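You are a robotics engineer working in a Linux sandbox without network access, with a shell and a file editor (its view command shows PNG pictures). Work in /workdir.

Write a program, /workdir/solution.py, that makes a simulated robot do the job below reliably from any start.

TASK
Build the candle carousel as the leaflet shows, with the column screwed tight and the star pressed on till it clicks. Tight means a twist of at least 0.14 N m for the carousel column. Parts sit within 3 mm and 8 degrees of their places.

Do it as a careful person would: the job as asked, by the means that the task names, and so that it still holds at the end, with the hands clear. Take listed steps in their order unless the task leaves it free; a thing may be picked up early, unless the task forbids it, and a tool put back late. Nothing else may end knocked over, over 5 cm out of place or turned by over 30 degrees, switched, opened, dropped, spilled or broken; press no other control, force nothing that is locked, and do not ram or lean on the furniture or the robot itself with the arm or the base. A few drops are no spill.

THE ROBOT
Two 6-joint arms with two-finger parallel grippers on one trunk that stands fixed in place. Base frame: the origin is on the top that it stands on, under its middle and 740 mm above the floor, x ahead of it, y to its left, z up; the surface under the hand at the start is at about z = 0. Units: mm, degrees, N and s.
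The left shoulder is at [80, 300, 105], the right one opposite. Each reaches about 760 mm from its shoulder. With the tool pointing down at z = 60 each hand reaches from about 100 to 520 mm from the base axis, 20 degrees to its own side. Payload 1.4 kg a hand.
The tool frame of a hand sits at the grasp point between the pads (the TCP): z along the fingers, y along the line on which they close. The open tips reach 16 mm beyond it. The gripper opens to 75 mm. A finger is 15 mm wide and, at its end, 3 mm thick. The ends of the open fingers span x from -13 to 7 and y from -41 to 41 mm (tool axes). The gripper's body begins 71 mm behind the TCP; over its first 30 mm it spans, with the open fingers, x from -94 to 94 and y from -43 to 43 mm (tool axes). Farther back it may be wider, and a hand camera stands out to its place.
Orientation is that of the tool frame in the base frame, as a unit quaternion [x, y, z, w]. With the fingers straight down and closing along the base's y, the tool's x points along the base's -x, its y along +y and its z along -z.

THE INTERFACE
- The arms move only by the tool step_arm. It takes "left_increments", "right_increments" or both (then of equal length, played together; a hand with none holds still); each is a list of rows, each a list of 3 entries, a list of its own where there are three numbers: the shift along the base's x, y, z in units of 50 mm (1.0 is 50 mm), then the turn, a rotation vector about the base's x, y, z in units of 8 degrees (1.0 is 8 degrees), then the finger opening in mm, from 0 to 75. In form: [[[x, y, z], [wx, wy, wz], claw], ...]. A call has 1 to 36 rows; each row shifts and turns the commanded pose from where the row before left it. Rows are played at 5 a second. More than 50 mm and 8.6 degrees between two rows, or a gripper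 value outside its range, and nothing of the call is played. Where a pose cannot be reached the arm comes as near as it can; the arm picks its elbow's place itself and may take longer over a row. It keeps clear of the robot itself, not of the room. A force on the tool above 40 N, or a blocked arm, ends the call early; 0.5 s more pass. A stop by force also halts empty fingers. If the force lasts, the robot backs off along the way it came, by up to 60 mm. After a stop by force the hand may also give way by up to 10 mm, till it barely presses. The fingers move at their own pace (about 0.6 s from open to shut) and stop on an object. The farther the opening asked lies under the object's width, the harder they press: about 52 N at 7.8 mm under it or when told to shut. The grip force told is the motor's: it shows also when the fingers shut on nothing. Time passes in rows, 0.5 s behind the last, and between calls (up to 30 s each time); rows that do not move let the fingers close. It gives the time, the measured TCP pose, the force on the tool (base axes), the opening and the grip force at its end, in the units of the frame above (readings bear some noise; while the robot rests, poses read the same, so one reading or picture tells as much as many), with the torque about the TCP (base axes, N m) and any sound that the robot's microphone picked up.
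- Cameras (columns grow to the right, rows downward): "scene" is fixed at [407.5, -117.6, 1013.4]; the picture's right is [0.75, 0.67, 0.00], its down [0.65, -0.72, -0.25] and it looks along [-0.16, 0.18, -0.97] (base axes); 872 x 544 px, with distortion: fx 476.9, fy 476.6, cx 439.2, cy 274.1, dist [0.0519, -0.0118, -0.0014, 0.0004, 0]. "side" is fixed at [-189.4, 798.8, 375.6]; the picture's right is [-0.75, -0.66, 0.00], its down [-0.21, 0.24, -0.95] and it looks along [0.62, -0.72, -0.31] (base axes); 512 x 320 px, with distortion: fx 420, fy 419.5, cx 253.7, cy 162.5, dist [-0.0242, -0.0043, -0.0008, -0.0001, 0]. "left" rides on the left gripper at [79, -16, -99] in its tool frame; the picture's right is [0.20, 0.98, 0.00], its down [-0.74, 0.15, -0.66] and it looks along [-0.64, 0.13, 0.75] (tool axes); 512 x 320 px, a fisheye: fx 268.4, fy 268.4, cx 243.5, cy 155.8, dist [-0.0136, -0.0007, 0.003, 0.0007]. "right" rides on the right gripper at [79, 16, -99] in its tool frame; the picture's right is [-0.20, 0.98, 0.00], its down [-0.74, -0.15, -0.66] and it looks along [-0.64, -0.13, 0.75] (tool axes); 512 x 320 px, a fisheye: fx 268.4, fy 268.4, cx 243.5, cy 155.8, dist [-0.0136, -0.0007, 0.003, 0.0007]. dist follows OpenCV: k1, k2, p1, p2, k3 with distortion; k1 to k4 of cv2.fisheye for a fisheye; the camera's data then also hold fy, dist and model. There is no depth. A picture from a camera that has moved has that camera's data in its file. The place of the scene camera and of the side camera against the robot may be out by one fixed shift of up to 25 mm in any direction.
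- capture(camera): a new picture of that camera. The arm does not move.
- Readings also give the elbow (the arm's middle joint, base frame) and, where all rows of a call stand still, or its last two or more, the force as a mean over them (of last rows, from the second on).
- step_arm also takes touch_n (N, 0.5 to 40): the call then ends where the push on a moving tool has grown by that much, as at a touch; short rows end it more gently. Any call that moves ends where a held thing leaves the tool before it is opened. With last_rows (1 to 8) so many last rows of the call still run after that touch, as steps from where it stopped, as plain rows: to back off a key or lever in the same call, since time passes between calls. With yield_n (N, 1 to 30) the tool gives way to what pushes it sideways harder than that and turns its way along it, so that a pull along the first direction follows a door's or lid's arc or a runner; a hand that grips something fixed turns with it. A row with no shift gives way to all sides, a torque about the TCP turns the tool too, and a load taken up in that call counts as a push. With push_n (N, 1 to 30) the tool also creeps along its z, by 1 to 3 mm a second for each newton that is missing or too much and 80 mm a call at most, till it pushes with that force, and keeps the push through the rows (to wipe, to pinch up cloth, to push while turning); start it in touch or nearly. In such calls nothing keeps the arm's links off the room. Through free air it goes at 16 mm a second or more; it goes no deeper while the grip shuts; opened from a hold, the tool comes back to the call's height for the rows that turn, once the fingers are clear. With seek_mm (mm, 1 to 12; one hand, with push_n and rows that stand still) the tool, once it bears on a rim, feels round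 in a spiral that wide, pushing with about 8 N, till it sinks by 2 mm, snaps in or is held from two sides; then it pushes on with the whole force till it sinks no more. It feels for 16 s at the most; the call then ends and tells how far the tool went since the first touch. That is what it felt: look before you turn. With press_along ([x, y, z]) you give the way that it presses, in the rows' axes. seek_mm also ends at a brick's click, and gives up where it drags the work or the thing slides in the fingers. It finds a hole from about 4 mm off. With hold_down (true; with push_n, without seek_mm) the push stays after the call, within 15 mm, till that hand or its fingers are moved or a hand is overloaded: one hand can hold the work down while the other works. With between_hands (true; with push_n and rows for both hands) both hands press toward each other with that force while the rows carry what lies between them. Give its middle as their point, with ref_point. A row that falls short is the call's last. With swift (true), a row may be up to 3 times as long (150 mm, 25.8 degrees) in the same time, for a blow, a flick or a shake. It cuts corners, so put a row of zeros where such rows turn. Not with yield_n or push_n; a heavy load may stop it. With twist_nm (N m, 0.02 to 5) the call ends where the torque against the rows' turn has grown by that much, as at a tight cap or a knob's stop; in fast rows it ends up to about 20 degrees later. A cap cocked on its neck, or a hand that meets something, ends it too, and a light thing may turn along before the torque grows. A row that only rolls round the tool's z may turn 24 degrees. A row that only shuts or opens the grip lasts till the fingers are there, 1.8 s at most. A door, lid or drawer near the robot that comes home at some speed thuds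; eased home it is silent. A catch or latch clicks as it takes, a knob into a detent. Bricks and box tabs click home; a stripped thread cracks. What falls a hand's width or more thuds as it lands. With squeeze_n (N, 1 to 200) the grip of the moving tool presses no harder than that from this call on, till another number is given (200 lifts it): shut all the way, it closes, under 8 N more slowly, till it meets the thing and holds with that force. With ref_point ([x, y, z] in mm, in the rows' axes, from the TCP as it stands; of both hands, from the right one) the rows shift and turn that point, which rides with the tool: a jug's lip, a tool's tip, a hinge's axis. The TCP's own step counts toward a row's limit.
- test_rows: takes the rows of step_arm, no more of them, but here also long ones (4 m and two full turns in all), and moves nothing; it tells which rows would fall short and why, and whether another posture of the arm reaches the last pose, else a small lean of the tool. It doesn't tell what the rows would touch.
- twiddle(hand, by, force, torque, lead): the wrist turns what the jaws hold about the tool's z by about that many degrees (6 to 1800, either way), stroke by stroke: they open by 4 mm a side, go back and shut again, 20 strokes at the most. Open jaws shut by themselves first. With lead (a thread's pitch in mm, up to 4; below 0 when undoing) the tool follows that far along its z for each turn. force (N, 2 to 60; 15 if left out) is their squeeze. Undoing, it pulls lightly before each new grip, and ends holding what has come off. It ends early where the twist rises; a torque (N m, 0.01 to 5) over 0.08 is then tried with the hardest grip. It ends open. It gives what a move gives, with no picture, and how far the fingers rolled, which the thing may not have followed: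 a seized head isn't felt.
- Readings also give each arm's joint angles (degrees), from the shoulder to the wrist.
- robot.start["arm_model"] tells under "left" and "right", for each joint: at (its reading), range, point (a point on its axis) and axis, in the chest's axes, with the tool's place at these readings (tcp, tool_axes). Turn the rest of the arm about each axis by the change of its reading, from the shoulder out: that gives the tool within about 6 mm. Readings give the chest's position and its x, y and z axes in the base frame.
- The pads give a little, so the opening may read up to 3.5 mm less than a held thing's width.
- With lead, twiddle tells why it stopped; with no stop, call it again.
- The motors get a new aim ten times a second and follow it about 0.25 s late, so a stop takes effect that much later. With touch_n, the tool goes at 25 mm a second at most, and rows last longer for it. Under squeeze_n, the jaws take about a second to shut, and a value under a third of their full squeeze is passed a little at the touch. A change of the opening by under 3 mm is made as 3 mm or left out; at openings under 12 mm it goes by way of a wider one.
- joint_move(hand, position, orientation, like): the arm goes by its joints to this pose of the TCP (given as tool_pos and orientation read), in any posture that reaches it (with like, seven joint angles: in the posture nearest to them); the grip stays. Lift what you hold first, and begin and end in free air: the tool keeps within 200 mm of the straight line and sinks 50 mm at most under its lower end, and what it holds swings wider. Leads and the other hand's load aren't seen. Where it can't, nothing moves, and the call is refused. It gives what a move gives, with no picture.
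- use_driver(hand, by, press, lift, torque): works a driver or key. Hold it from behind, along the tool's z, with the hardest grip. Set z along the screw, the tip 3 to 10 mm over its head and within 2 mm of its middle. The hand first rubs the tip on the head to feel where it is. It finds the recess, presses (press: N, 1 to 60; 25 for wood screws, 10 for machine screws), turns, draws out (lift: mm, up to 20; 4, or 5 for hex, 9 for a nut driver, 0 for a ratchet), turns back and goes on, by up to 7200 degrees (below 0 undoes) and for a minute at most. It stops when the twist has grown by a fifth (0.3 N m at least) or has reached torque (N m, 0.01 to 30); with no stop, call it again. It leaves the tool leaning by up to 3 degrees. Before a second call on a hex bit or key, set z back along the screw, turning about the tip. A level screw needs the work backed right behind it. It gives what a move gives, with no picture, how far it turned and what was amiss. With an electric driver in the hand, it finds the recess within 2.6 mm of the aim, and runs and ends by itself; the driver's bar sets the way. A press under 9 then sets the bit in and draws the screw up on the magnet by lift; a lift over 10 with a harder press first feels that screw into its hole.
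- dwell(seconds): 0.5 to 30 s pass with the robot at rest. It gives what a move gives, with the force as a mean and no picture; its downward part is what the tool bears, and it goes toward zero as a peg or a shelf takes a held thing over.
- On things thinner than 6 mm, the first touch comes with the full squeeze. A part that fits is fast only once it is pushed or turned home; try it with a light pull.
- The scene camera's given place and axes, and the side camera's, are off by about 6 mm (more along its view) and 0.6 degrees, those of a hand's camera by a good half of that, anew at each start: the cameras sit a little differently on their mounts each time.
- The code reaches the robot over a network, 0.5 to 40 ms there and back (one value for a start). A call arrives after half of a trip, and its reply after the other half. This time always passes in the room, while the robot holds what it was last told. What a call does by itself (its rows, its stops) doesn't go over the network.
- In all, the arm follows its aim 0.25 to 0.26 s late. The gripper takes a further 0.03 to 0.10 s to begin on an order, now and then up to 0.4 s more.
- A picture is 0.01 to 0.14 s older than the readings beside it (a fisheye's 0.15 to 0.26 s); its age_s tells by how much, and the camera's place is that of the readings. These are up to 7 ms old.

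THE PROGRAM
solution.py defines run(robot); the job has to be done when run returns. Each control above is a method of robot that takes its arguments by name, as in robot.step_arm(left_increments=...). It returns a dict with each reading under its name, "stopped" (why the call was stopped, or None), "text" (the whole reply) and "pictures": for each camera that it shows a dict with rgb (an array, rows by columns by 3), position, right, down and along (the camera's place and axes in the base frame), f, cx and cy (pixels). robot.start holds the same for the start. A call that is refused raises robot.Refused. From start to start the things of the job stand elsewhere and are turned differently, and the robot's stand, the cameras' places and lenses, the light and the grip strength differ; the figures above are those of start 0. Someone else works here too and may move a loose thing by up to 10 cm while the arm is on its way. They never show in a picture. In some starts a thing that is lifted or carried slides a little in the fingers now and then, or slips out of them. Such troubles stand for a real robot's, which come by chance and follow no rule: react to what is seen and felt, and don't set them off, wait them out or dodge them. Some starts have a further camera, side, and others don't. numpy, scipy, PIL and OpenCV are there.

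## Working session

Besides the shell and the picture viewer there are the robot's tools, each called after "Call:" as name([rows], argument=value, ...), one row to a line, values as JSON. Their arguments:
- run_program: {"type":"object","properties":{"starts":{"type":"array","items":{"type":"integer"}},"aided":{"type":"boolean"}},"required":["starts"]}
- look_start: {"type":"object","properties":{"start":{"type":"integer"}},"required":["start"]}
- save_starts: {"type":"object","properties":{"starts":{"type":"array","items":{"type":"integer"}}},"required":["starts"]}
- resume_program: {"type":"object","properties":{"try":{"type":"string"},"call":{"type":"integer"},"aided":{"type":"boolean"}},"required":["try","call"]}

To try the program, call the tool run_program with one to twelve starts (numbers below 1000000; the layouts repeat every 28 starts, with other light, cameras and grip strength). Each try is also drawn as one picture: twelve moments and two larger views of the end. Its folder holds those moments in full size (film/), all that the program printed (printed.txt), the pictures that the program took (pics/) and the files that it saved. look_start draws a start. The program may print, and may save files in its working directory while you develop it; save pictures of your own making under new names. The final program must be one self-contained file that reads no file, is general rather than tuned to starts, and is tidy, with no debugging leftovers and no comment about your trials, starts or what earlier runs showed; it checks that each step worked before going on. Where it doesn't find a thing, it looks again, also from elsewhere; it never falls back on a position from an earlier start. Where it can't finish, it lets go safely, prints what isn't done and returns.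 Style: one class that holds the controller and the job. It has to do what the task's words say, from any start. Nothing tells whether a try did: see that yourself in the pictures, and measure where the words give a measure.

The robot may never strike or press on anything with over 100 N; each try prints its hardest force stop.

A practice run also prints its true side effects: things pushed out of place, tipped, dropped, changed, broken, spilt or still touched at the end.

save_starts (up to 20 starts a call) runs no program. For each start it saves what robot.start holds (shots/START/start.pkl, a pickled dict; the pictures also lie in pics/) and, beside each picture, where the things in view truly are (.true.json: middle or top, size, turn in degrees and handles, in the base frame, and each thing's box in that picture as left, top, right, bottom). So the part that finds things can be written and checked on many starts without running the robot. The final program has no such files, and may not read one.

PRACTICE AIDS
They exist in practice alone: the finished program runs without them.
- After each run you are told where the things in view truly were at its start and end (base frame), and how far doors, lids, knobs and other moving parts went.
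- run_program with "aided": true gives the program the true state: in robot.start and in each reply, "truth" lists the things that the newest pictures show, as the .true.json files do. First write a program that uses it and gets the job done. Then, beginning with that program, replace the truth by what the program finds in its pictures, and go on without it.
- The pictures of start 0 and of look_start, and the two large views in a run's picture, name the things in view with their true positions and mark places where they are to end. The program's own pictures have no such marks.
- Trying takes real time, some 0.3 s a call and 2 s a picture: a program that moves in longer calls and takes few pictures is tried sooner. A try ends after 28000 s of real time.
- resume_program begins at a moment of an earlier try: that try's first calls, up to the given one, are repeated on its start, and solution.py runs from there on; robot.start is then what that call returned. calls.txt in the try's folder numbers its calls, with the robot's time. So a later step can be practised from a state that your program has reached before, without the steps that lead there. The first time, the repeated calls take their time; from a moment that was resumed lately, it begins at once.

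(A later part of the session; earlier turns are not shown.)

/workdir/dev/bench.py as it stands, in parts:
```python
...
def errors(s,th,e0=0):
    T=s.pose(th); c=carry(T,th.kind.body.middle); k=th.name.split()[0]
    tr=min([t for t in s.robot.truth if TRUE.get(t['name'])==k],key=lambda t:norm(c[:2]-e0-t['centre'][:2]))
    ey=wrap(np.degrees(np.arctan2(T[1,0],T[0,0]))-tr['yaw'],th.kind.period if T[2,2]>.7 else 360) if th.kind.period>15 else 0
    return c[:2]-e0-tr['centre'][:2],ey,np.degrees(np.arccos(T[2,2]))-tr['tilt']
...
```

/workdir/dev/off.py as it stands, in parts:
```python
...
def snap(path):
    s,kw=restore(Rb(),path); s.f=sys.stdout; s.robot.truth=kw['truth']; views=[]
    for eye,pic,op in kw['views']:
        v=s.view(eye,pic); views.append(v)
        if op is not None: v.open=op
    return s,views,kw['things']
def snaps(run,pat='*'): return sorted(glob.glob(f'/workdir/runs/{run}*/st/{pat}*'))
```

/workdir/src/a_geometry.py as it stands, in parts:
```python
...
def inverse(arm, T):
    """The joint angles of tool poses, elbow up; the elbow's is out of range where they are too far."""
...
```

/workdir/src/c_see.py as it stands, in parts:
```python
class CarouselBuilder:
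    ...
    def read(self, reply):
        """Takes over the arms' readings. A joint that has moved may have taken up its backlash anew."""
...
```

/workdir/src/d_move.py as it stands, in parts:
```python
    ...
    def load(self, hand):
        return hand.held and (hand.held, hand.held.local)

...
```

```bash
cd /workdir && sed -n 270,502p src/f_*.py; cat dev/devhooks.py; cat dev/t_all.py dev/off.py mk.sh res.sh final.sh lg.sh
```

```text
                self.lift(hand)
            if stop is None:
                return hand
            if loose:
                self.put_down(hand, stop[None])
            else:
                self.slide(hand, stop @ inv(part.local), 4, free=False)
                self.release(hand, seat.host)
                self.look([hand], part)
        raise RuntimeError(f"the {part.name} can't be brought to its place")

    # ------------------------------------------------------------ screwing and pressing

    def circle(self, hand, column, by, down=0.0, **options):
        """Takes the hand round the column's axis, bearing down a little."""
        T, t = self.pose(column), np.linspace(0, 1, int(abs(by) / 5) + 3)[1:]
        tools = frame(-np.outer(np.minimum(4 * t, 1) * down, UP)) @ T @ turn(by * t) @ inv(T) @ self.pose(hand)
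        return self.follow(hand, self.angles(hand, tools), **options)

    def sweep(self, hand, column):
        """How far the hand can go round the column, to the left and to the right."""
        T, turns = self.pose(column), np.arange(-120, 121, 5)
        tools = T @ turn(turns) @ inv(T) @ self.pose(hand)
        costs = self.strain(hand, tools[:, None], self.surroundings(hand, [column]), 45)
        blocked = np.r_[-125, turns[costs > 3.5], 125]
        return blocked[blocked > 0].min() - 5, blocked[blocked < 0].max() + 5

    def regrip(self, hand, column, grip, squeeze):
        """Lets the column go, goes back round it and takes it anew; returns the turn that is then free."""
        self.grip(hand, column.kind.width + 18)
        self.loosen(column, (0.2, 0.2, 0.5, 0.2, 0.2, 0.01))
        self.loosen(self.dish, (1.5, 1.5, 0.05, 0.1, 0.1, 3))
        back, forth = self.sweep(hand, column)
        self.circle(hand, column, back - max(back - forth - 125, 0) / 2)
        self.look(self.hands, self.dish, column)
        inside_column = inv(self.pose(column)) @ self.pose(hand)
        grip = turn(angle(UP, grip[:3, 1], inside_column[:3, 1])) @ grip
        self.trim(hand, self.angles(hand, self.pose(column) @ grip), PAD, np.diag(1 / np.array([1.5, 1.5, 3, 2, 2, 2])))
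        self.grip(hand, 0, squeeze_n=squeeze)
        if not self.between_pads(hand, column):
            raise RuntimeError(f"the column is not in the {hand.name}")
        return min(-self.sweep(hand, column)[1], 125)

    def screw(self, hand, column):
        """Runs the column down its stud with a light grip, then tightens it till the twist is measured."""
        grip, hand.held = inv(column.local), None
        self.attach(column, self.dish, self.pose(column))
        for _ in range(30):
            free = self.regrip(hand, column, grip, 16)
            if column.local[2, 3] < 14.9:
                break
            self.circle(hand, column, -free, 4, free=False)
        for _ in range(6):
            self.grip(hand, 0, squeeze_n=36)
            twists = []
            for _ in range(int(free / 7)):
                self.circle(hand, column, -7, 6, free=False)
                twists.append(hand.torque[2])
                if len(twists) >= 5 and np.mean(twists[-5:]) > 0.2:
                    hand.held = column
                    self.attach(column, hand, self.pose(column))
                    self.fastened.append(column)
                    return
            free = self.regrip(hand, column, grip, 36)
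        raise RuntimeError("the column does not get tight")

    def click(self, hand, star):
        """Presses the star straight down, ever harder, till it clicks."""
        self.park(self.other(hand))
        self.grip(hand, 0, squeeze_n=200)
        self.press(hand, star.local[:3, 3], range(4, 37, 3), lambda: self.clicks)
        self.follow(hand, [hand.q], free=False)
        if self.clicks:
            self.fastened.append(star)

    # ------------------------------------------------------------ the job

    def vacant(self, part, host, places):
        """The places on a host that no other thing has taken; only the part's own if it is at one."""
        def at(thing, place):
            return norm((inv(self.pose(host) @ place) @ self.pose(thing))[:2, 3]) < 8 and not thing.lost
        others = [thing for thing in self.things if thing.kind is part.kind and thing is not part and thing.parent is host]
        places = [place for place in places if not any(at(thing, place) for thing in others)]
        return [place for place in places if at(part, place)] or places

    def seat_of(self, part):
        """A part's seat as the leaflet shows it: the yoke between the cups, the vanes and the star in line with it."""
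        def distance(host, place):
            return norm((self.pose(host) @ place)[:3, 3] - self.left.arm.points[0])
        if part is self.column:
            return seat_on(self.dish, frame(18 * UP), 8, tilts=(50, 54, 66))
        if part in self.candles:
            cups = self.vacant(part, self.dish, frame([(x, y, 8) for x, y in CUPS]))
            return seat_on(self.dish, max(cups, key=lambda cup: distance(self.dish, cup)), 18)
        if part in self.bells:
            return seat_on(self.yoke, self.vacant(part, self.yoke, frame([(50.5, 0, 6.7), (-50.5, 0, 6.7)])), 11.3, 11)
        if part is self.yoke:
            bar = min(turn((0, 90)), key=lambda T: abs(
                distance(self.column, T @ frame((50, 0, 0))) - distance(self.column, T @ frame((-50, 0, 0)))))
            return part.seat if part.parent is self.column else seat_on(self.column, frame(100 * UP) @ bar, 78)
        if part.kind is KINDS["star by its faces"]:
            return seat_on(self.column, frame(68.5 * UP) @ self.yoke.seat.poses, 9.5, tilts=(35, 48, 74))
        if part is self.star:
            spins = np.array([0, -15, 15, -30, 30])
            return seat_on(self.column, frame(72 * UP) @ self.yoke.seat.poses @ turn(spins), 6,
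                           tilts=(-20, 80, 90), costs=abs(spins) / 25)
        height = 120 if part is self.collar else 142
        return seat_on(self.column, frame(height * UP), 178 - height)

    def mount(self, part):
        """Brings a part from wherever it is onto its seat, fastens it if it has to be, and lets it go."""
        host = self.seat_of(part).host
        for thing in (self.dish, host):
            if thing.lost:
                self.find(thing)
        hand = part.parent if part.parent in self.hands else None
        if not hand:
            self.find(part)
            if part is self.star:
                part.kind = KINDS["star by its faces" if part.parent is self.column else "star"]
                self.clicks *= part.parent is self.column
        seat = part.seat = self.seat_of(part)
        if not self.fault(part):
            return
        hand = hand or self.fetch(part, seat)
        if self.entered(part, seat):
            self.stand_by(hand, seat, self.place_of(part, seat))
        else:
            self.come_over(hand, seat)
        self.insert(hand, seat)
        if part is self.column:
            self.screw(hand, part)
        if part.kind is KINDS["star by its faces"]:
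            self.click(hand, part)
        self.release(hand, seat.host)
        if part is self.column:
            part.local = unspun(part.kind, part.local, np.eye(4))
            seat.poses[0, 2, 3] = part.local[2, 3]
        self.loosen(part, (1, 1, 1.5, 1, 1, 3 * (part.kind.period > 15) + 0.01), afresh=True)
        self.loosen(self.dish, (2, 2, 0.05, 0.1, 0.1, 4))
        self.review(self.hands, seat.host, part)

    def fault(self, part):
        """What is wrong with a part, if anything."""
        if part.lost or not part.seat or part.parent is not part.seat.host or not self.entered(part, part.seat):
            return "is not mounted"
        if part in (self.column, self.star) and part not in self.fastened:
            return "is not fast"
        misfit = inv(self.place_of(part, part.seat)) @ self.pose(part)
        if norm(misfit[:3, 3]) > 2.6 or (abs(rotvec(misfit[:3, :3])) > (6, 6, 4.5)).any():
            return "does not sit true"
        return None

    def back_off(self, put_down):
        """Frees the hands after some trouble. A part that has slipped out may be on its seat or on the table."""
        for hand in self.hands:
            part = hand.held
            if part and not self.between_pads(hand, part):
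                hand.held, part.lost = None, True
                if norm(self.offset(part, part.seat)[:2]) < 6:
                    self.attach(part, part.seat.host, self.place_of(part, part.seat))
                else:
                    self.lay(part, frame((*self.pose(part)[:2, 3], 8)))
            if not hand.held and not hand.opening:
                self.grip(hand, min(hand.gap + 16, 75))
            if hand.held and put_down and not self.entered(part, part.seat):
                self.park(self.other(hand))
                self.put_down(hand, self.stops(part))

    def complete(self, part):
        """Works on a part till it sits as it should, or the attempts are used up."""
        self.troubles = 0
        while self.fault(part) and part.attempts < 9:
            part.attempts += 1
            try:
                if self.troubles:
                    self.back_off(self.troubles % 2 == 0)
                self.mount(part)
            except Exception as trouble:
                print(f"{part.name}: {trouble}")
                self.troubles += 1
        if self.fault(part) == "is not mounted" or any(hand.held for hand in self.hands):
            raise RuntimeError(f"the {part.name} can't be mounted")

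    def inspect(self, parts):
        """Looks the carousel over from both sides."""
        for hand in self.hands:
            self.park(self.other(hand))
            if self.watch(hand, carry(self.pose(self.column), 90 * UP), (330, 380, 280), (22, 32, 12), without=parts):
                with suppress(RuntimeError):
                    self.review([hand], self.dish, *parts[::-1])

    def build(self):
        """Takes the leaflet's steps in their order, and puts right what a later step has upset."""
        self.survey()
        self.candles.sort(key=lambda candle: self.pose(candle)[1, 3])
        begun = []
        for step in ([self.column], self.candles, [self.yoke], self.bells, [self.collar], [self.wheel], [self.star]):
            begun += step
            for part in step + begun:
                self.complete(part)
            if begun[-1] in (self.bells[-1], self.star):
                self.inspect(begun)
                for part in begun:
                    self.complete(part)

    def let_go(self, hand):
        """Leaves what a hand still holds on its seat or on the mat, and folds the arm away."""
        with suppress(Exception):
            self.back_off(True)
        with suppress(Exception):
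            if hand.held:
                seat = hand.held.seat
                if not self.entered(hand.held, seat):
                    lowest = carry(self.pose(hand.held), hand.held.kind.body.skin)[:, 2].min()
                    self.slide(hand, frame((4 - lowest) * UP) @ self.pose(hand), free=False, touch_n=8)
                self.release(hand, seat.host if self.entered(hand.held, seat) else None)
        with suppress(Exception):
            self.park(hand)

    def run(self):
        try:
            self.build()
        except Exception as trouble:
            print(f"Stopped: {trouble}")
        for hand in self.hands:
            self.let_go(hand)
        faults = [f"the {part.name} {self.fault(part)}" for part in self.things if part.kind.hold and self.fault(part)]
        print("Not done: " + ", ".join(faults) if faults else "The carousel is built.")


def run(robot):
    CarouselBuilder(robot).run()

# ================= development only =================
import os, pickle, time, traceback, sys
np.set_printoptions(precision=2, suppress=True, linewidth=200)
TRUE = {'carousel dish':'dish','carousel column':'column','chime bell':'bell','carousel collar':'collar','bell yoke':'yoke','vane wheel':'wheel','top star':'star','short red candle':'candle','candle rack':'rack','blue prep board':'mat','carousel leaflet':'leaflet'}
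class Spy:
    def __init__(s, robot, dev): s.r=robot; s.start=robot.start; s.dev=dev; s.Refused=robot.Refused; s.n=0; s.truth=robot.start.get('truth'); s.time=0
    def __getattr__(s, name):
        f=getattr(s.r,name)
        def call(**kw):
            rep=f(**kw); s.n+=1; s.last=rep; s.time=rep.get('time',s.time)
            if rep.get('truth'): s.truth=rep['truth']
            if name!='capture':
                odd=[l for l in rep['text'].split('\n') if l and not l.startswith(('time','left_','right_','chest','truth')) and 'allow a turn' not in l]
                if odd or rep['stopped']: s.dev.log('  reply',[l.replace('; the commanded pose is now the measured one','') for l in odd] or rep['stopped'])
            return rep
        return call
class Dev(CarouselBuilder):
    def __init__(s, robot):
        s.f=open('log.txt','w'); s.depth=0; s.shots=0; os.makedirs('ov',exist_ok=True); s.views=None
        super().__init__(Spy(robot,s))
    def log(s,*a):
        print(f'{s.robot.n:4d} {time.process_time():5.0f}',' '*s.depth,*a,file=s.f,flush=True)
    def true(s,*names):
        return [(t['name'].split()[-1],t['centre'],t['yaw'],t['tilt']) for t in s.robot.truth or [] if TRUE.get(t['name']) in names]
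    def seed(s, noise=0):
        used=[]
        for t in sorted(s.robot.start['truth'],key=lambda t:t['name']!='blue prep board'):
            if t['name'] not in TRUE or TRUE[t['name']]=='candle': continue
            k=TRUE[t['name']]; R=rot([0,0,t['yaw']])
            if k=='star' or t['tilt']>60: R=R@rot([t['tilt'],0,0])
            T=frame(np.array(t['centre'])-R[:,2]*t['size'][2]/2,R)
            th=[x for x in s.things if x.kind is KINDS[k] and x.lost][0]; th.lost=False; s.lay(th,T)
    def view(s,eye,picture=None):
        v=super().view(eye,picture); v.n=s.robot.n; return v
    def refine(s,views,nodes,*a,**k):
        fit=super().refine(views,nodes,*a,**k); fit.views=views; fit.nodes=nodes; s.fits.append(fit) if hasattr(s,'fits') else None; return fit
    def draw(s,views,tag=''):
        for v in views:
            z=2; im=cv2.resize(v.picture['rgb'][:,:,::-1],None,fx=z,fy=z,interpolation=cv2.INTER_CUBIC); cam=s.pose(v.eye); sc=s.screens(v,np.zeros(len(s.covariance)))
            for n in s.things+([v.eye.parent] if tag=='f' else []):
                P,_=s.edges(v,cam,n,s.pose(n),sc,4)
                for u in project(v.picture,carry(inv(cam),P)): cv2.circle(im,tuple(np.round(((u+.5)*z-.5)*8).astype(int).tolist()),6,(255,0,255) if n.parent not in s.hands else (0,255,0),-1,cv2.LINE_AA,3)
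            cv2.imwrite(f'ov/{v.n:04d}{v.eye.name[0]}.jpg',im if v.eye.name=='scene' else im[::-1,::-1],[1,85])
    def calibrate_eye(s,hand):
        s.fits=[]; super().calibrate_eye(hand); s.draw(s.fits[-1].views,'f')
        s.log('eye',hand.side,np.array([f.scores[hand.name] for f in s.fits]),hand.eye.local[:3,3]-MOUNTS[hand.side][:3,3])
    def trim(s,hand,goal,point,weights,tries=8):
        e=lambda: weights@jacobian(hand.arm,hand.q,carry(forward(hand.arm,hand.q)[0],point))@(goal-hand.q)
        e0=e(); n=s.robot.n; r=super().trim(hand,goal,point,weights,tries); s.log('trim',e0.round(1),'->',e().round(1) if r else '',s.robot.n-n); return r
    def tell(s,part):
        seat=part.seat; M=inv(s.place_of(part,seat))@s.pose(part); s.log('offset',M[:3,3].round(1),'rot',rotvec(M[:3,:3]).round(1),'F',part.parent.force if part.parent in s.hands else '',s.true(part.name.split()[0])[:2] if part.kind is not KINDS['candle'] else '')
    def snap(s,op,views,*things):
        if not hasattr(s.robot.r,'capture'): return
        os.makedirs('st',exist_ok=True); k=0
        while os.path.exists(name:=f"st/{s.robot.n:04d}_{k}_{op}_{things[-1].name.replace(' ','')}.pkl"): k+=1
        s.dump(name,dict(op=op,views=[(v.eye,v.picture,None if v.open.all() else v.open) for v in views],things=things,truth=s.robot.truth))
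    def hunt(s,view,thing):
        s.snap('hunt',[view],thing); s.fits=[]; r=super().hunt(view,thing); s.draw([view])
        s.log('hunt',thing.name,view.eye.name,r,np.array([f.scores[thing.name] for f in s.fits]).reshape(-1,4).max(1),s.where(thing)); return r
    def where(s,thing):
        T=s.pose(thing); c=carry(T,thing.kind.body.middle); tr=s.true(thing.name.split()[0])
        return f'{c.round()} yaw {np.degrees(np.arctan2(T[1,0],T[0,0])):.0f} tilt {np.degrees(np.arccos(T[2,2])):.0f}'+(f' TRUE {min(tr,key=lambda t:norm(c-t[1]))[1:]}' if tr else '')
    def recover(s,views,thing,doubt=12):
        s.snap('recover',views,thing); s.fits=[]; T=s.pose(thing); r=super().recover(views,thing,doubt); s.draw(views); M=inv(T)@s.pose(thing)
        s.log('recover',thing.name,r,np.array([f.scores[thing.name] for f in s.fits]),int(s.fits[0].counts[thing.name]),'moved',M[:3,3].round(1),rotvec(M[:3,:3]).round(1)); return r
    def observe(s,views,*wanted):
        s.snap('observe',views,*wanted); s.fits=[]; r=super().observe(views,*wanted); f=s.fits[0]; s.draw(views)
        s.log('look',' '.join(f"{n}:{f.scores[n]:.2f}/{int(f.counts[n])}" for n in f.scores if f.counts[n] and (n in [w.name for w in wanted] or f.scores[n]<.4)),f'sur {f.surprise:.0f}',*(['AMISS']+[t.name for t in r] if r else []))
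        if wanted[-1].seat and s.offset(wanted[-1],wanted[-1].seat)[:2].__abs__().max()<15 and wanted[-1].parent is not None and len(wanted)>1: s.tell(wanted[-1])
        return r
    def complete(s,part):
        if s.fault(part): s.checkpoint(part.name.replace(' ','')+f'_{part.attempts}')
        return super().complete(part)
    def plan(s,part,seat):
        h,g,stop=super().plan(part,seat); s.log('plan',part.name,h.side,'tilt',round(np.degrees(np.arccos(-g[2,2]))*np.sign(-g[2,0])),'stop',None if stop is None else (stop[:3,3].round(),stop[:3,2].round(1))); return h,g,stop
    def take_over(s,hand,part):
        try: super().take_over(hand,part)
        finally: s.log('grip',part.name,'gap',hand.gap,'pad in part',carry(inv(part.local),PAD).round(1))
def traced(name):
    f=getattr(Dev,name)
    def g(s,*a,**k):
        s.log('>',name,*[x.name for x in a if hasattr(x,'name')]); s.depth+=1
        try: return f(s,*a,**k)
        except Exception as e:
            if not getattr(e,'told',0): s.log('!!',repr(e),'' if isinstance(e,RuntimeError) else traceback.format_exc()[-900:]); e.told=1
            raise
        finally: s.depth-=1
    setattr(Dev,name,g)
for n in 'pick put_down come_over enter lower release calibrate_arm screw click mount find overview back_off lift inspect survey'.split():
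    if hasattr(Dev,n): traced(n)
def logged_follow(s,hand,path,extra=0.0,free=True,**k):
    q0=hand.q.copy(); fr=hand.lag.copy()
    try: return CarouselBuilder.follow(s,hand,path,extra,free,**k)
    finally:
        if getattr(s,'moves',None) is None: s.moves=open('moves.txt','w')
        print(s.robot.n,hand.side[0],len(path),'want',np.array(path[-1])-q0,'miss',hand.q-path[-1],'b',fr[:,0]+fr[:,1]*hand.loads,'f',fr[:,2],'ex',np.max(extra),file=s.moves,flush=True)
Dev.follow=logged_follow
def checkpoint(s,tag,**kw):
    if not hasattr(s.robot.r,'capture'): return
    s.dump(f'state_{tag}.pkl',kw); s.log('CHECKPOINT',tag,'call',s.robot.n)
def dump(s,name,kw):
    names={id(v):k for k,v in KINDS.items()}
    class P(pickle.Pickler):
        def persistent_id(self,o): return names.get(id(o))
    with open(name,'wb') as f: P(f).dump(({k:v for k,v in s.__dict__.items() if k not in('robot','f','moves','fits','views','survey','checkpoint')},kw,s.robot.n))
def restore(robot,path):
    class U(pickle.Unpickler):
        def persistent_load(self,k): return KINDS[k]
    s=Dev.__new__(Dev); d,kw,n=U(open(path,'rb')).load(); s.__dict__.update(dict(clicks=0,troubles=0,dice=np.random.default_rng(0)),**d); [t.__dict__.setdefault('misses',0) for t in s.things]; s.f=open('log.txt','w'); os.makedirs('ov',exist_ok=True); s.robot=Spy(robot,s); s.robot.n=n; s.depth=0
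    return s,kw
Dev.checkpoint=checkpoint; Dev.dump=dump
def logged_route(s,hand,goal):
    r=CarouselBuilder.route(s,hand,goal)
    if r is None: s.log('ROUTE',hand.q.round(),goal.round(),s.clearance(hand,np.array([hand.q,goal]),s.surroundings(hand),load=s.load(hand)),s.pose(hand)[:3,3].round(),s.pose(s.other(hand))[:3,3].round())
    return r
Dev.route=logged_route
def run(robot):
    s=Dev(robot); s.run()
    s.log('END',[(t.name,s.fault(t)) for t in s.things if t.kind.hold and s.fault(t)])
import os; os.environ["OPENBLAS_NUM_THREADS"]="1"
import sys,json,os,glob; sys.path.insert(0,'/workdir')
exec(''.join(open(f).read() for f in sorted(glob.glob('/workdir/src/[a-f]_*.py')))+open('/workdir/dev/devhooks.py').read())
os.chdir('/workdir/tmp')
class Rb: start={}; Refused=Exception
def load(run,tag):
    s,kw=restore(Rb(),glob.glob(f'/workdir/runs/{run}*')[0]+f'/state_{tag}.pkl'); s.f=sys.stdout; return s
def snap(path):
    s,kw=restore(Rb(),path); s.f=sys.stdout; s.robot.truth=kw['truth']; views=[]
    for eye,pic,op in kw['views']:
        v=s.view(eye,pic); views.append(v)
        if op is not None: v.open=op
    return s,views,kw['things']
def snaps(run,pat='*'): return sorted(glob.glob(f'/workdir/runs/{run}*/st/{pat}*'))
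#!/bin/bash
cd /workdir; cat src/[a-f]_*.py dev/devhooks.py dev/$1.py > solution.py; python -m py_compile solution.py
#!/bin/bash
# res.sh RUN STAGE : build a solution that resumes at that checkpoint
cd /workdir; sed "s/RUN/$1/; s/STAGE/$2/g" dev/t_res.py > dev/t_tmp.py; ./mk.sh t_tmp; grep "CHECKPOINT $2 " runs/$1/log.txt
#!/bin/bash
cd /workdir; cat src/[a-f]_*.py > solution.py; python -m py_compile solution.py
#!/bin/bash
# lg.sh RUN : brief log
cd /workdir; grep -v -e ' trim ' -e ' look ' -e ' > ' -e '^    ' runs/$1*/log.txt | sed 's/\.0\([] ,]\)/\1/g; s/  */ /g' | cut -c1-${2:-150}
```

```bash
cd /workdir && sed -n 1,400p runs/033_start22/log.txt | cut -c1-190 | sed -n 55,175p
```

```text
  63    38    recover dish True [0.62 0.47 0.62 0.37] 804 moved [5.7 2.9 0. ] [0.1 0.  0.2]
  63    38    recover dish True [0.62 0.62 0.62 0.62] 805 moved [-0.1  0.1 -0. ] [0.1 0.  0.1]
  64    38   > enter right hand
  66    39    look dish:0.59/1011 column:0.34/468 candle 2:0.35/47 candle 3:0.19/15 sur 14 AMISS column
  66    39    offset [-3.1 -5.3 16.9] rot [-0.5  0.8  0. ] F [-0.5 -1.  -2.5] [('column', [346.0, 99.0, 133.0], -59.0, 4)]
  66    39    recover column True [0.43 0.45 0.45 0.35] 491 moved [1.9 1.4 1.9] [-0.7  2.6 -1.2]
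  71    39    trim [-0.8  6.8 -1.3  2.5 -2.  -0. ] -> [-0.1  0.6 -0.   0.4 -0.5 -0.5] 5
  73    40    look dish:0.60/1039 column:0.46/503 candle 3:0.33/14 sur 8
  73    40    offset [-0.  -0.4 13.9] rot [ 0.3  0.4 -0. ] F [ 1.1  1.8 -0.3] [('column', [342.0, 98.0, 128.0], -58.0, 1)]
  73    40    trim [-0.1  1.   0.2  0.4 -0.6 -0. ] ->  0
  77    40    look dish:0.60/1218 column:0.37/513 candle 3:0.34/13 candle 4:0.39/19 sur 6 AMISS column
  77    40    offset [-3.8 -0.1  1.8] rot [-0.  2.  0.] F [-1.1 -2.3 -1.4] [('column', [340.0, 98.0, 116.0], -56.0, 1)]
  77    41    recover column True [0.46 0.45 0.45 0.4 ] 514 moved [ 3.   0.9 -0.2] [ 0.9 -2.2  0.5]
  77    41   > lower right hand
  80    41    look dish:0.56/1229 column:0.45/517 candle 3:0.31/13 sur 11
  80    41    offset [-0.6  0.9  0.9] rot [-0.6  0.   0. ] F [-0.9 -2.6 -1.9] [('column', [338.0, 99.0, 115.0], -56.0, 0)]
  80    41   > screw right hand column
  84    42    look dish:0.51/1078 column:0.40/557 rack:0.34/204 collar:0.38/40 sur 7
  84    42    offset [-0.1  0.7  0.4] rot [ 0.3 -0.2  0. ] F  [('column', [338.0, 99.0, 115.0], -56.0, 0)]
  86    42    trim [-0.2 -4.2 -3.8 -0.4  0.9  0.1] -> [-0.7 -0.6 -0.3  0.1  0.2 -0.1] 2
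  92    42    look dish:0.51/1174 column:0.37/563 rack:0.35/202 collar:0.40/40 sur 6 AMISS column
  92    42    offset [-0.1  0.7  0.4] rot [ 0.3 -0.1  0. ] F  [('column', [338.0, 99.0, 115.0], -166.0, 0)]
  92    43    recover column True [0.44 0.44 0.44 0.36] 577 moved [-2.7  0.1 -0.5] [ 1.6 -1.8  0.9]
  94    43    trim [-2.6  0.3 -0.3  1.5 -0.3 -0. ] -> [ 0.  -0.  -0.   0.8 -0.6 -0.6] 2
 100    44    look dish:0.54/1186 column:0.42/559 rack:0.37/222 sur 7
 100    44    offset [-3.   0.9 -0.5] rot [ 1.9 -1.9  0. ] F  [('column', [339.0, 99.0, 114.0], 75.0, 0)]
 100    44    trim [-0.5  0.7 -0.1  0.7 -0.7 -0. ] ->  0
 106    44    look dish:0.55/1179 column:0.43/558 sur 7
 106    44    offset [-3.1  0.9 -0.8] rot [ 2.  -1.8  0. ] F  [('column', [339.0, 99.0, 114.0], -43.0, 0)]
 109    44    trim [-0.9  2.  -0.7  0.5 -0.7 -0.1] -> [ 0.  -0.  -0.1  0.3 -0.3 -0.5] 3
 115    45    look dish:0.56/1153 column:0.43/550 sur 6
 115    45    offset [-3.1  0.9 -1.2] rot [ 2.  -1.8  0. ] F  [('column', [339.0, 99.0, 114.0], -160.0, 0)]
 116    45    trim [-1.3  1.3 -1.7 -0.3  0.  -0. ] -> [-1.  -0.3 -0.1 -0.2  0.  -0.3] 1
 122    45    look dish:0.55/1181 column:0.40/557 sur 10
 122    45    offset [-3.2  0.9 -1.4] rot [ 2.  -1.7  0. ] F  [('column', [339.0, 99.0, 113.0], 80.0, 0)]
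 126    45    trim [-5.2  0.2 -1.1 -0.9  0.6  0. ] -> [ 0.1 -0.5 -0.6 -0.   0.3  0.1] 4
 132    46    look dish:0.53/1160 column:0.38/557 sur 10 AMISS column
 132    46    offset [-3.2  1.  -1.4] rot [ 2.  -1.7  0. ] F  [('column', [340.0, 100.0, 113.0], -37.0, 0)]
 132    46    recover column True [0.38 0.38 0.38 0.4 ] 539 moved [-0.1 -0.5 -0.4] [0.1 0.3 0.2]
 140    46    trim [-8.4 -2.1 -2.5 -1.1  2.1  0.2] -> [-2.7 -3.5 -0.3 -0.7  1.   0.2] 8
 146    47    look dish:0.41/1418 column:0.26/554 rack:0.33/230 candle 3:0.35/28 candle 4:0.24/23 collar:0.27/33 sur 11 AMISS column
 146    47    offset [-3.3  0.6 -1.9] rot [ 2.2 -1.4  0. ] F  [('column', [342.0, 103.0, 112.0], -150.0, 0)]
 146    47    recover column True [0.4  0.39 0.4  0.38] 550 moved [ 1.1  1.2 -1.1] [-1.5  0.   1.5]
 154    47    trim [-5.2  9.4  4.3 -0.   1.3  0.1] -> [-4.1 -4.8 -1.3 -1.2  1.4  0.4] 8
 160    48    look dish:0.25/1455 column:0.14/552 rack:0.40/227 candle 2:0.39/12 candle 3:0.07/13 candle 4:0.00/11 collar:0.24/33 sur 6 AMISS dish column
 160    48    offset [-2.1  1.9 -2.9] rot [ 0.6 -1.4  0. ] F  [('column', [345.0, 107.0, 112.0], 102.0, 0)]
 160    49    recover dish True [0.43 0.43 0.41 0.29] 1483 moved [1.4 4.2 0. ] [ 0.2 -0.3 -0.6]
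 160    49    recover column True [0.43 0.43 0.42 0.42] 554 moved [ 1.2 -0.1 -0.2] [ 2.1  0.6 -0.6]
 168    49    trim [-4.9  8.7  4.6  1.9  2.6  0.4] -> [-2.5 -2.5  0.4 -0.6  1.1  0.5] 8
 171    49      reply ["right hand out of reach, approached as far as the arm can: row 1 (row 1: the arm can't take that pose from this posture; short by 0.0 mm and 7.0 degrees)"]
 172    49      reply ['right hand out of reach, approached as far as the arm can: row 26 (row 26: joint 4 at its end (1 is at the shoulder); short by 6.0 mm and 4.0 degrees)']
 172    49    !! RuntimeError('the right hand was held up: out of reach') 
 172    49  > back_off
 172    49  > mount column
 172    49   > find column
 173    49      reply ['right hand out of reach, approached as far as the arm can: row 1 (row 1: joint 4 at its end (1 is at the shoulder); short by 18.0 mm and 5.0 degrees)']
 173    49    !! RuntimeError('the right hand was held up: out of reach') 
 173    49  > back_off
 173    49  > mount column
 173    49   > find column
 174    49      reply ['right hand out of reach, approached as far as the arm can: row 1 (row 1: joint 4 at its end (1 is at the shoulder); short by 17.0 mm and 5.0 degrees)']
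 174    49    !! RuntimeError('the right hand was held up: out of reach') 
 174    49  > back_off
 174    49  > mount column
 174    49   > find column
 175    49      reply ['right hand out of reach, approached as far as the arm can: row 1 (row 1: joint 4 at its end (1 is at the shoulder); short by 16.0 mm and 5.0 degrees)']
 175    49    !! RuntimeError('the right hand was held up: out of reach') 
 175    49  > back_off
 175    49  > mount column
 175    49   > find column
 176    49      reply ['right hand out of reach, approached as far as the arm can: row 1 (row 1: joint 4 at its end (1 is at the shoulder); short by 17.0 mm and 5.0 degrees)']
 176    49    !! RuntimeError('the right hand was held up: out of reach') 
 176    49  > back_off
 176    49  > mount column
 176    49   > find column
 177    49      reply ['right hand out of reach, approached as far as the arm can: row 1 (row 1: joint 4 at its end (1 is at the shoulder); short by 17.0 mm and 5.0 degrees)']
 177    49    !! RuntimeError('the right hand was held up: out of reach') 
 177    49  > back_off
 177    49  > mount column
 177    49   > find column
 178    50      reply ['right hand out of reach, approached as far as the arm can: row 1 (row 1: joint 4 at its end (1 is at the shoulder); short by 20.0 mm and 5.0 degrees)']
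 178    50    !! RuntimeError('the right hand was held up: out of reach') 
 178    50  > back_off
 178    50  > mount column
 178    50   > find column
 179    50      reply ['right hand out of reach, approached as far as the arm can: row 1 (row 1: joint 4 at its end (1 is at the shoulder); short by 20.0 mm and 5.0 degrees)']
 179    50    !! RuntimeError('the right hand was held up: out of reach') 
 179    50  > back_off
 179    50  > mount column
 179    50   > find column
 180    50      reply ['right hand out of reach, approached as far as the arm can: row 1 (row 1: joint 4 at its end (1 is at the shoulder); short by 19.0 mm and 5.0 degrees)']
 180    50    !! RuntimeError('the right hand was held up: out of reach') 
 180    50  CHECKPOINT column_9 call 180
 180    50  CHECKPOINT candle_0 call 180
 180    50  > mount candle
 180    50   > find candle
 181    50      reply ['right hand out of reach, approached as far as the arm can: row 1 (row 1: joint 4 at its end (1 is at the shoulder); short by 19.0 mm and 5.0 degrees)']
 181    50    !! RuntimeError('the right hand was held up: out of reach') 
 181    50  > back_off
 181    50  > mount candle
 181    50   > find candle
 182    50      reply ['right hand out of reach, approached as far as the arm can: row 1 (row 1: joint 4 at its end (1 is at the shoulder); short by 17.0 mm and 5.0 degrees)']
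 182    50    !! RuntimeError('the right hand was held up: out of reach') 
 182    50  > back_off
 182    50  > mount candle
 182    50   > find candle
 183    50      reply ['right hand out of reach, approached as far as the arm can: row 1 (row 1: joint 4 at its end (1 is at the shoulder); short by 19.0 mm and 5.0 degrees)']
 183    50    !! RuntimeError('the right hand was held up: out of reach') 
 183    50  > back_off
 183    50  > mount candle
 183    50   > find candle
 184    50      reply ['right hand out of reach, approached as far as the arm can: row 1 (row 1: joint 4 at its end (1 is at the shoulder); short by 18.0 mm and 5.0 degrees)']
 184    50    !! RuntimeError('the right hand was held up: out of reach') 
 184    50  > back_off
 184    50  > mount candle
 184    50   > find candle
 185    50      reply ['right hand out of reach, approached as far as the arm can: row 1 (row 1: joint 4 at its end (1 is at the shoulder); short by 19.0 mm and 5.0 degrees)']
 185    50    !! RuntimeError('the right hand was held up: out of reach') 
 185    50  > back_off
 185    50  > mount candle
 185    50   > find candle
```

```bash
cd /workdir && python - <<'E'
import pickle
st=pickle.load(open('shots/0/start.pkl','rb'))
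print(st['arm_model']['left']['range'], st['arm_model']['right']['range'])
E
awk '$1>=100 && $1<=175' runs/033_start22/moves.txt | cut -c1-200 | head -70
```

```text
[[-148.0, 173.0], [-88.0, 118.0], [0.0, 0.0], [2.0, 175.0], [-88.0, 88.0], [2.0, 178.0], [-118.0, 118.0]] [[-148.0, 173.0], [-88.0, 118.0], [0.0, 0.0], [2.0, 175.0], [-88.0, 88.0], [2.0, 178.0], [-118.0, 118.0]]
102 r 26 want [ 23.78 -24.76  41.57 -47.29  87.48 132.26] miss [ 0.53 -0.43 -0.34  0.47  0.42 -0.74] b [ 0.08 -0.18  0.48  0.12 -0.26  0.02] f [0.21 1.14 0.7  0.71 0.62 0.5 ] ex 0.0
104 r 26 want [ -24.6    25.61  -42.     48.82  -88.29 -133.36] miss [-0.    0.15 -0.12 -0.02 -0.22  0.17] b [ 0.08 -0.07  0.44  0.04 -0.27  0.02] f [0.21 1.14 0.7  0.71 0.62 0.5 ] ex 0.0
107 r 2 want [ 0.61  0.    0.   -0.51  0.78 -0.32] miss [-0.11 -0.07  0.69 -0.51  0.33 -0.07] b [ 0.08  0.03  0.37  0.03 -0.44  0.16] f [0.21 1.14 0.69 0.71 0.62 0.5 ] ex 0.0
108 r 2 want [ 0.    0.    0.    0.   -0.76  0.  ] miss [-0.22 -0.01 -0.29  0.11  0.36 -0.11] b [ 0.03  0.    0.65 -0.2  -0.28  0.13] f [0.24 1.14 0.69 0.63 0.51 0.5 ] ex 0.0
109 r 2 want [ 0.    0.    0.33  0.   -0.96 -0.32] miss [ 0.14  0.   -0.13  0.11  0.37  0.12] b [-0.06 -0.    0.53 -0.16 -0.17  0.08] f [0.24 1.14 0.69 0.63 0.57 0.5 ] ex 0.0
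111 r 26 want [ 23.6  -25.09  42.19 -49.32  87.86 132.3 ] miss [ 0.61 -0.33 -0.74  1.45  0.19 -0.72] b [-0.   -0.11  0.52 -0.02 -0.06  0.13] f [0.24 1.14 0.71 0.63 0.61 0.5 ] ex 0.0
113 r 26 want [ -24.83   25.3   -41.41   49.66  -88.28 -134.05] miss [ 0.15  0.41 -1.31  0.63 -0.26 -0.15] b [-0.    0.    0.48 -0.11 -0.08  0.13] f [0.24 1.14 0.71 0.63 0.61 0.5 ] ex 0.0
116 r 2 want [ 0.32  0.64  0.    0.    0.   -0.32] miss [-0.05  0.18 -0.36 -0.08  0.04 -0.1 ] b [ 0.11  0.3  -0.22  0.31 -0.27  0.01] f [0.25 1.13 0.64 0.6  0.6  0.5 ] ex 0.0
118 r 26 want [ 23.94 -26.65  44.85 -52.39  87.84 133.18] miss [ 0.48 -0.63 -0.02  0.38  0.39 -0.51] b [ 0.08  0.26 -0.32  0.37 -0.24 -0.03] f [0.26 1.13 0.64 0.6  0.6  0.5 ] ex 0.0
120 r 26 want [ -25.04   27.8   -45.71   54.09  -88.48 -134.78] miss [-0.06 -0.46  0.3  -1.61 -0.06  0.2 ] b [ 0.08  0.37 -0.37  0.28 -0.26 -0.03] f [0.26 1.13 0.64 0.6  0.6  0.5 ] ex 0.0
123 r 2 want [0.95 0.   0.   0.79 1.   1.34] miss [ 0.01  0.28 -1.24 -0.72  0.02 -0.15] b [ 0.04  0.06 -0.18 -0.56 -0.3   0.12] f [0.26 1.13 0.65 0.63 0.6  0.5 ] ex 0.0
124 r 2 want [0.   0.49 0.   1.72 0.   0.  ] miss [ 0.02  0.1   0.13 -1.68 -0.01  0.01] b [ 0.05  0.17 -0.67 -0.87 -0.29  0.05] f [0.26 1.13 0.65 0.64 0.59 0.55] ex 0.12
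125 r 2 want [0.   0.   0.   1.55 0.   0.  ] miss [-0.06  0.08  0.64 -1.36 -0.   -0.02] b [ 0.05  0.21 -0.62 -1.26 -0.29  0.06] f [0.26 1.13 0.65 0.65 0.59 0.55] ex 0.24
126 r 2 want [ 0.   -0.59  0.    0.85  0.    0.32] miss [ 0.13 -0.65  0.75 -0.88  0.08  0.4 ] b [ 0.03  0.24 -0.37 -1.58 -0.29  0.05] f [0.26 1.13 0.65 0.66 0.59 0.55] ex 0.0
128 r 26 want [ 23.24 -26.35  44.32 -51.07  86.56 132.62] miss [ 0.51 -0.49 -0.35  0.57 -0.49 -0.8 ] b [ 0.08 -0.13 -0.02 -1.7  -0.25  0.2 ] f [0.26 0.99 0.65 0.67 0.59 0.49] ex 0.0
130 r 26 want [ -23.81   27.67  -45.48   51.88  -85.5  -133.98] miss [-0.12 -0.16 -0.54 -1.99  0.2  -0.11] b [ 0.08 -0.02 -0.07 -1.79 -0.26  0.2 ] f [0.26 0.99 0.65 0.67 0.59 0.49] ex 0.0
133 r 2 want [ 0.    1.22  0.    2.79 -2.33  0.  ] miss [-0.08 -0.54  0.03 -3.01  0.75  0.57] b [-0.01 -0.13 -0.41 -2.6  -0.11  0.12] f [0.25 1.   0.64 0.69 0.6  0.48] ex 0.0
134 r 2 want [0.35 0.38 0.   2.78 0.   0.  ] miss [-0.01  0.35  0.62 -2.61 -0.04 -0.07] b [-0.04 -0.35 -0.4  -3.11  0.23  0.34] f [0.25 1.01 0.64 0.7  0.63 0.48] ex 0.12
135 r 2 want [ 0.    0.   -1.2   3.07  0.    0.  ] miss [ 0.19  0.16 -0.32 -3.22  0.29  0.2 ] b [-0.05 -0.23 -0.15 -3.49  0.22  0.32] f [0.25 1.   0.64 0.71 0.63 0.48] ex 0.0
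136 r 2 want [0.   0.   0.   3.38 0.32 0.  ] miss [ 0.    0.04  0.21 -3.35 -0.31 -0.11] b [ 0.03 -0.17 -0.29 -3.83  0.33  0.4 ] f [0.25 1.   0.64 0.72 0.63 0.48] ex 0.12
137 r 2 want [ 0.   -0.32  0.    3.23  0.32  0.  ] miss [-0.07 -0.54 -0.01 -3.16 -0.11 -0.41] b [ 0.03 -0.16 -0.21 -4.13  0.19  0.35] f [0.25 1.   0.64 0.73 0.69 0.48] ex 0.24
138 r 2 want [0.   0.57 0.   3.19 0.   0.48] miss [ 0.06  0.44 -0.06 -3.05  0.02  0.12] b [-0.   -0.36 -0.21 -4.42  0.11  0.19] f [0.25 0.91 0.64 0.73 0.71 0.48] ex 0.36
139 r 2 want [ 0.   -0.4   0.    3.04  0.    0.  ] miss [ 0.02 -0.37  1.36 -3.03 -0.03  0.  ] b [ 0.02 -0.25 -0.23 -4.71  0.12  0.26] f [0.25 0.88 0.64 0.74 0.71 0.46] ex 0.0
140 r 2 want [ 0.   -0.36  0.    1.87  0.    0.32] miss [ 0.1  -0.09  0.08 -1.82  0.1  -0.02] b [ 0.03 -0.36  0.31 -4.98  0.11  0.26] f [0.25 0.83 0.64 0.74 0.71 0.46] ex 0.12
142 r 25 want [ 21.96 -29.03  49.03 -57.47  82.9  126.81] miss [ 0.58 -0.18 -0.99  1.69 -0.85 -0.04] b [ 0.07 -0.48  0.39 -5.14  0.16  0.25] f [0.25 0.82 0.64 0.75 0.71 0.46] ex 0.0
144 r 25 want [ -23.08   28.96  -47.22   51.5   -78.96 -128.99] miss [-0.05 -0.39  0.89  1.5  -0.25 -0.31] b [ 0.07 -0.38  0.34 -5.26  0.15  0.25] f [0.25 0.82 0.64 0.75 0.71 0.46] ex 0.0
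147 r 2 want [ 1.31  0.32 -2.56  0.   -1.72  2.96] miss [ 0.07  0.5  -0.53 -0.31 -0.03  0.02] b [ 0.03 -0.63  0.91 -4.44 -0.05  0.02] f [0.25 0.84 0.65 0.73 0.7  0.44] ex 0.0
148 r 2 want [ 0.    0.   -0.46  1.11  0.32  0.47] miss [ 0.02 -0.1  -0.47 -1.25  0.04  0.53] b [ 0.06 -0.43  0.69 -4.56 -0.06  0.03] f [0.24 0.83 0.64 0.73 0.7  0.43] ex 0.0
149 r 2 want [ 0.    0.34  0.    1.63  0.   -0.4 ] miss [-0.02  0.2   0.13 -1.52 -0.1   0.  ] b [ 0.07 -0.46  0.55 -5.09 -0.04  0.2 ] f [0.24 0.83 0.64 0.74 0.69 0.38] ex 0.12
150 r 2 want [ 0.    0.   -0.47  1.77  0.    0.  ] miss [ 0.03 -0.02  0.07 -1.76  0.01 -0.01] b [ 0.07 -0.4   0.6  -5.49 -0.08  0.2 ] f [0.24 0.82 0.64 0.75 0.69 0.38] ex 0.0
151 r 2 want [0.   0.   0.   1.71 0.   0.  ] miss [ 0.    0.    0.47 -1.65  0.01 -0.02] b [ 0.08 -0.41  0.62 -5.82 -0.08  0.2 ] f [0.24 0.82 0.64 0.75 0.69 0.38] ex 0.12
152 r 2 want [ 0.    0.   -0.51  1.66  0.    0.  ] miss [ 0.04 -0.09 -0.67 -1.75  0.    0.  ] b [ 0.08 -0.41  0.81 -6.12 -0.07  0.19] f [0.24 0.82 0.64 0.76 0.69 0.38] ex 0.24
153 r 2 want [ 0.    0.42  0.    2.36  0.32 -0.32] miss [-0.01 -0.18  0.18 -2.34  0.14 -0.06] b [ 0.09 -0.44  0.64 -6.4  -0.07  0.19] f [0.24 0.82 0.64 0.76 0.69 0.38] ex 0.36
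154 r 2 want [ 0.    0.    0.    2.26 -0.32  0.  ] miss [ 0.09 -0.1  -0.25 -2.31  0.02  0.  ] b [ 0.09 -0.5   0.71 -6.66 -0.01  0.16] f [0.24 0.83 0.64 0.77 0.68 0.37] ex 0.48
156 r 25 want [ 21.95 -29.1   50.22 -55.55  83.7  124.73] miss [ 0.11  0.5  -1.58  0.65 -1.61  0.14] b [ 0.12 -0.65  0.65 -6.86  0.01  0.17] f [0.24 0.83 0.64 0.77 0.68 0.37] ex 0.0
158 r 25 want [ -22.35   27.82  -46.54   48.48  -79.15 -126.46] miss [-0.2   0.17 -0.19  2.91  0.65  0.15] b [ 0.12 -0.55  0.61 -6.93 -0.    0.17] f [0.24 0.83 0.64 0.77 0.68 0.37] ex 0.0
161 r 2 want [ 0.    0.32 -1.6   0.   -5.25  1.07] miss [ 0.02 -0.1   0.04 -0.56 -0.54 -0.06] b [-0.04 -0.43  0.5  -6.13  0.49  0.28] f [0.23 0.82 0.64 0.75 0.71 0.38] ex 0.0
162 r 2 want [-0.38  0.32  0.    0.59 -0.57  0.  ] miss [ 0.23  0.56 -0.81 -0.69 -0.14  0.01] b [-0.03 -0.47  0.52 -6.35  0.24  0.26] f [0.23 0.82 0.64 0.75 0.69 0.39] ex 0.0
163 r 2 want [ 0.    0.   -0.54  1.69  0.84  0.  ] miss [-0.    0.01  0.03 -1.61 -0.25 -0.08] b [ 0.08 -0.28  0.2  -6.66  0.19  0.26] f [0.23 0.82 0.64 0.76 0.69 0.39] ex 0.12
164 r 2 want [0.   0.   0.   1.64 0.32 0.  ] miss [ 0.05 -0.05  0.66 -1.64 -0.03 -0.01] b [ 0.08 -0.28  0.21 -7.06  0.09  0.23] f [0.23 0.82 0.64 0.77 0.74 0.39] ex 0.24
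165 r 2 want [ 0.    0.   -0.63  1.57  0.    0.  ] miss [-0.1  -0.03  0.83 -1.52 -0.07 -0.05] b [ 0.1  -0.3   0.47 -7.39  0.09  0.23] f [0.23 0.82 0.64 0.77 0.74 0.39] ex 0.36
166 r 2 want [ 0.    0.   -0.74  1.5   0.    0.  ] miss [ 0.01 -0.08  0.25 -1.53  0.06  0.05] b [ 0.06 -0.32  0.7  -7.69  0.06  0.21] f [0.23 0.82 0.64 0.78 0.74 0.39] ex 0.48
167 r 2 want [0.   0.   0.   1.35 0.   0.  ] miss [-0.   -0.01  0.99 -1.27 -0.02 -0.02] b [ 0.07 -0.35  0.78 -7.97  0.08  0.23] f [0.23 0.82 0.64 0.78 0.74 0.39] ex 0.6
168 r 2 want [ 0.    0.   -1.11  1.32  0.    0.  ] miss [ 0.05  0.19  0.03 -1.44  0.07  0.19] b [ 0.07 -0.35  1.18 -8.23  0.07  0.22] f [0.23 0.82 0.64 0.79 0.74 0.39] ex 0.72
170 r 25 want [ 21.8  -28.33  47.97 -54.19  83.16 126.34] miss [ 0.26  0.23 -1.83  2.83 -0.93  0.05] b [ 0.09 -0.38  1.23 -8.44  0.12  0.29] f [0.23 0.82 0.64 0.79 0.74 0.39] ex 0.0
172 r 25 want [ -22.36   27.59  -45.58   52.65  -81.36 -127.85] miss [-1.29  0.53  0.8  -1.14 -3.73  5.75] b [ 0.09 -0.28  1.18 -8.5   0.1   0.29] f [0.23 0.82 0.64 0.79 0.74 0.39] ex 0.0
173 r 21 want [-57.42 -91.42  54.91  -9.19  52.41  84.6 ] miss [ 57.22  90.66 -51.72   9.7  -52.73 -84.61] b [ 0.09 -0.28  1.18 -8.5   0.1   0.29] f [0.23 0.82 0.64 0.79 0.74 0.39] ex 0.0
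174 r 21 want [-57.22 -90.66  51.72  -9.7   52.73  84.61] miss [ 57.39  88.99 -48.92  10.09 -52.73 -83.61] b [ 0.09 -0.29  1.18 -8.51  0.1   0.29] f [0.23 0.82 0.64 0.79 0.74 0.39] ex 0.0
175 r 20 want [-57.39 -88.99  48.92 -10.09  52.73  83.61] miss [ 57.42  87.47 -46.22  10.41 -52.79 -82.69] b [ 0.09 -0.3   1.18 -8.51  0.1   0.29] f [0.23 0.82 0.64 0.79 0.74 0.39] ex 0.0
```

```bash
cd /workdir && cat > tmp/q1.py <<'E'
exec(open('/workdir/dev/off.py').read())
for p in snaps('033_start22','*observe*'):
    n=int(os.path.basename(p)[:4])
    if 80<n<175:
        s,v,t=snap(p); h=s.right
        print(n,h.q.round(1),'aim',inverse(h.arm,h.aim).round(1),'F',h.force,'T',h.torque, 'err',h.errors[0].round(1))
E
python tmp/q1.py; sed -n 118,175p runs/033_start22/calls.txt | cut -c1-150 | head -30
```

```text
84 [ 45.2  44.7  47.5  74.7  43.6 -79.7] aim [ 45.   44.7  47.3  74.4  44.  -79.8] F [-5.7 -3.4 -3. ] T [ 0.05  0.   -0.02] err [-1.1 -1.  -1.6  4.8 -1.8  0. ]
92 [ 44.1  46.3  46.4  78.1  43.  -81.9] aim [ 44.   46.8  45.5  78.3  43.1 -81.8] F [-3.8 -4.  -2.1] T [ 0.04 -0.01  0.  ] err [-1.1 -1.  -1.5  4.7 -1.7  0.1]
100 [ 43.6  45.1  49.9  77.   40.9 -84.2] aim [ 43.5  45.1  49.4  77.   41.2 -84.3] F [-8.1 -4.2 -3.7] T [ 0.03 -0.04 -0.04] err [-1.  -1.2 -1.2  4.7 -1.7  0.2]
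106 [ 43.2  45.6  48.9  78.4  40.3 -85.7] aim [ 43.1  45.5  48.6  78.4  40.8 -85.9] F [-3.  -2.9 -0.9] T [0.01 0.   0.01] err [-1.  -1.3 -1.2  4.7 -1.7  0.2]
115 [ 43.2  45.8  48.3  79.4  40.  -89.1] aim [ 43.1  45.4  49.1  78.9  40.3 -89.1] F [-3.3 -2.5 -1.3] T [ 0.03 -0.01  0.02] err [-1.  -1.4 -1.2  4.7 -1.7  0.2]
122 [ 42.8  46.7  47.4  79.5  39.7 -91.4] aim [ 42.8  46.8  47.5  80.8  40.  -91.6] F [-1.7 -0.9 -1.8] T [ 0.11 -0.09  0.01] err [-1.  -1.5 -1.2  4.7 -1.7  0.2]
132 [ 43.3  47.4  44.9  79.6  41.5 -91.8] aim [ 43.3  47.6  45.5  83.4  41.6 -91.9] F [2.3 2.8 0.8] T [ 0.37 -0.4   0.06] err [-1.1 -1.6 -1.2  4.7 -1.8  0.2]
146 [ 43.1  47.4  48.2  80.   43.3 -93.3] aim [ 43.1  48.1  47.   83.8  43.4 -93.2] F [-2.8 -3.  -2.5] T [ 0.17 -0.22  0.01] err [-1.1 -1.6 -1.2  4.7 -1.8  0.2]
160 [ 44.1  48.4  45.9  80.   45.9 -90.3] aim [ 44.2  48.8  45.4  84.   45.3 -90.6] F [ 4.2  2.2 -0.2] T [ 0.22 -0.27 -0.01] err [-1.1 -1.7 -1.1  4.7 -1.8  0.2]
118 264.6 s step_arm
119 265.5 s step_arm
120 271.9 s step_arm
121 271.9 s capture
122 271.9 s capture
123 273.8 s step_arm
124 275.4 s step_arm
125 276.9 s step_arm
126 278.4 s step_arm
127 281.2 s step_arm
128 287.5 s step_arm
129 288.5 s step_arm
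130 294.9 s step_arm
131 294.9 s capture
132 294.9 s capture
133 297.4 s step_arm
134 299.0 s step_arm
135 300.7 s step_arm
136 302.2 s step_arm
137 303.7 s step_arm
138 305.5 s step_arm
139 307.0 s step_arm
140 308.8 s step_arm
141 311.5 s step_arm
142 317.7 s step_arm
143 318.6 s step_arm
144 324.8 s step_arm
145 324.8 s capture
146 324.9 s capture
147 327.4 s step_arm
```

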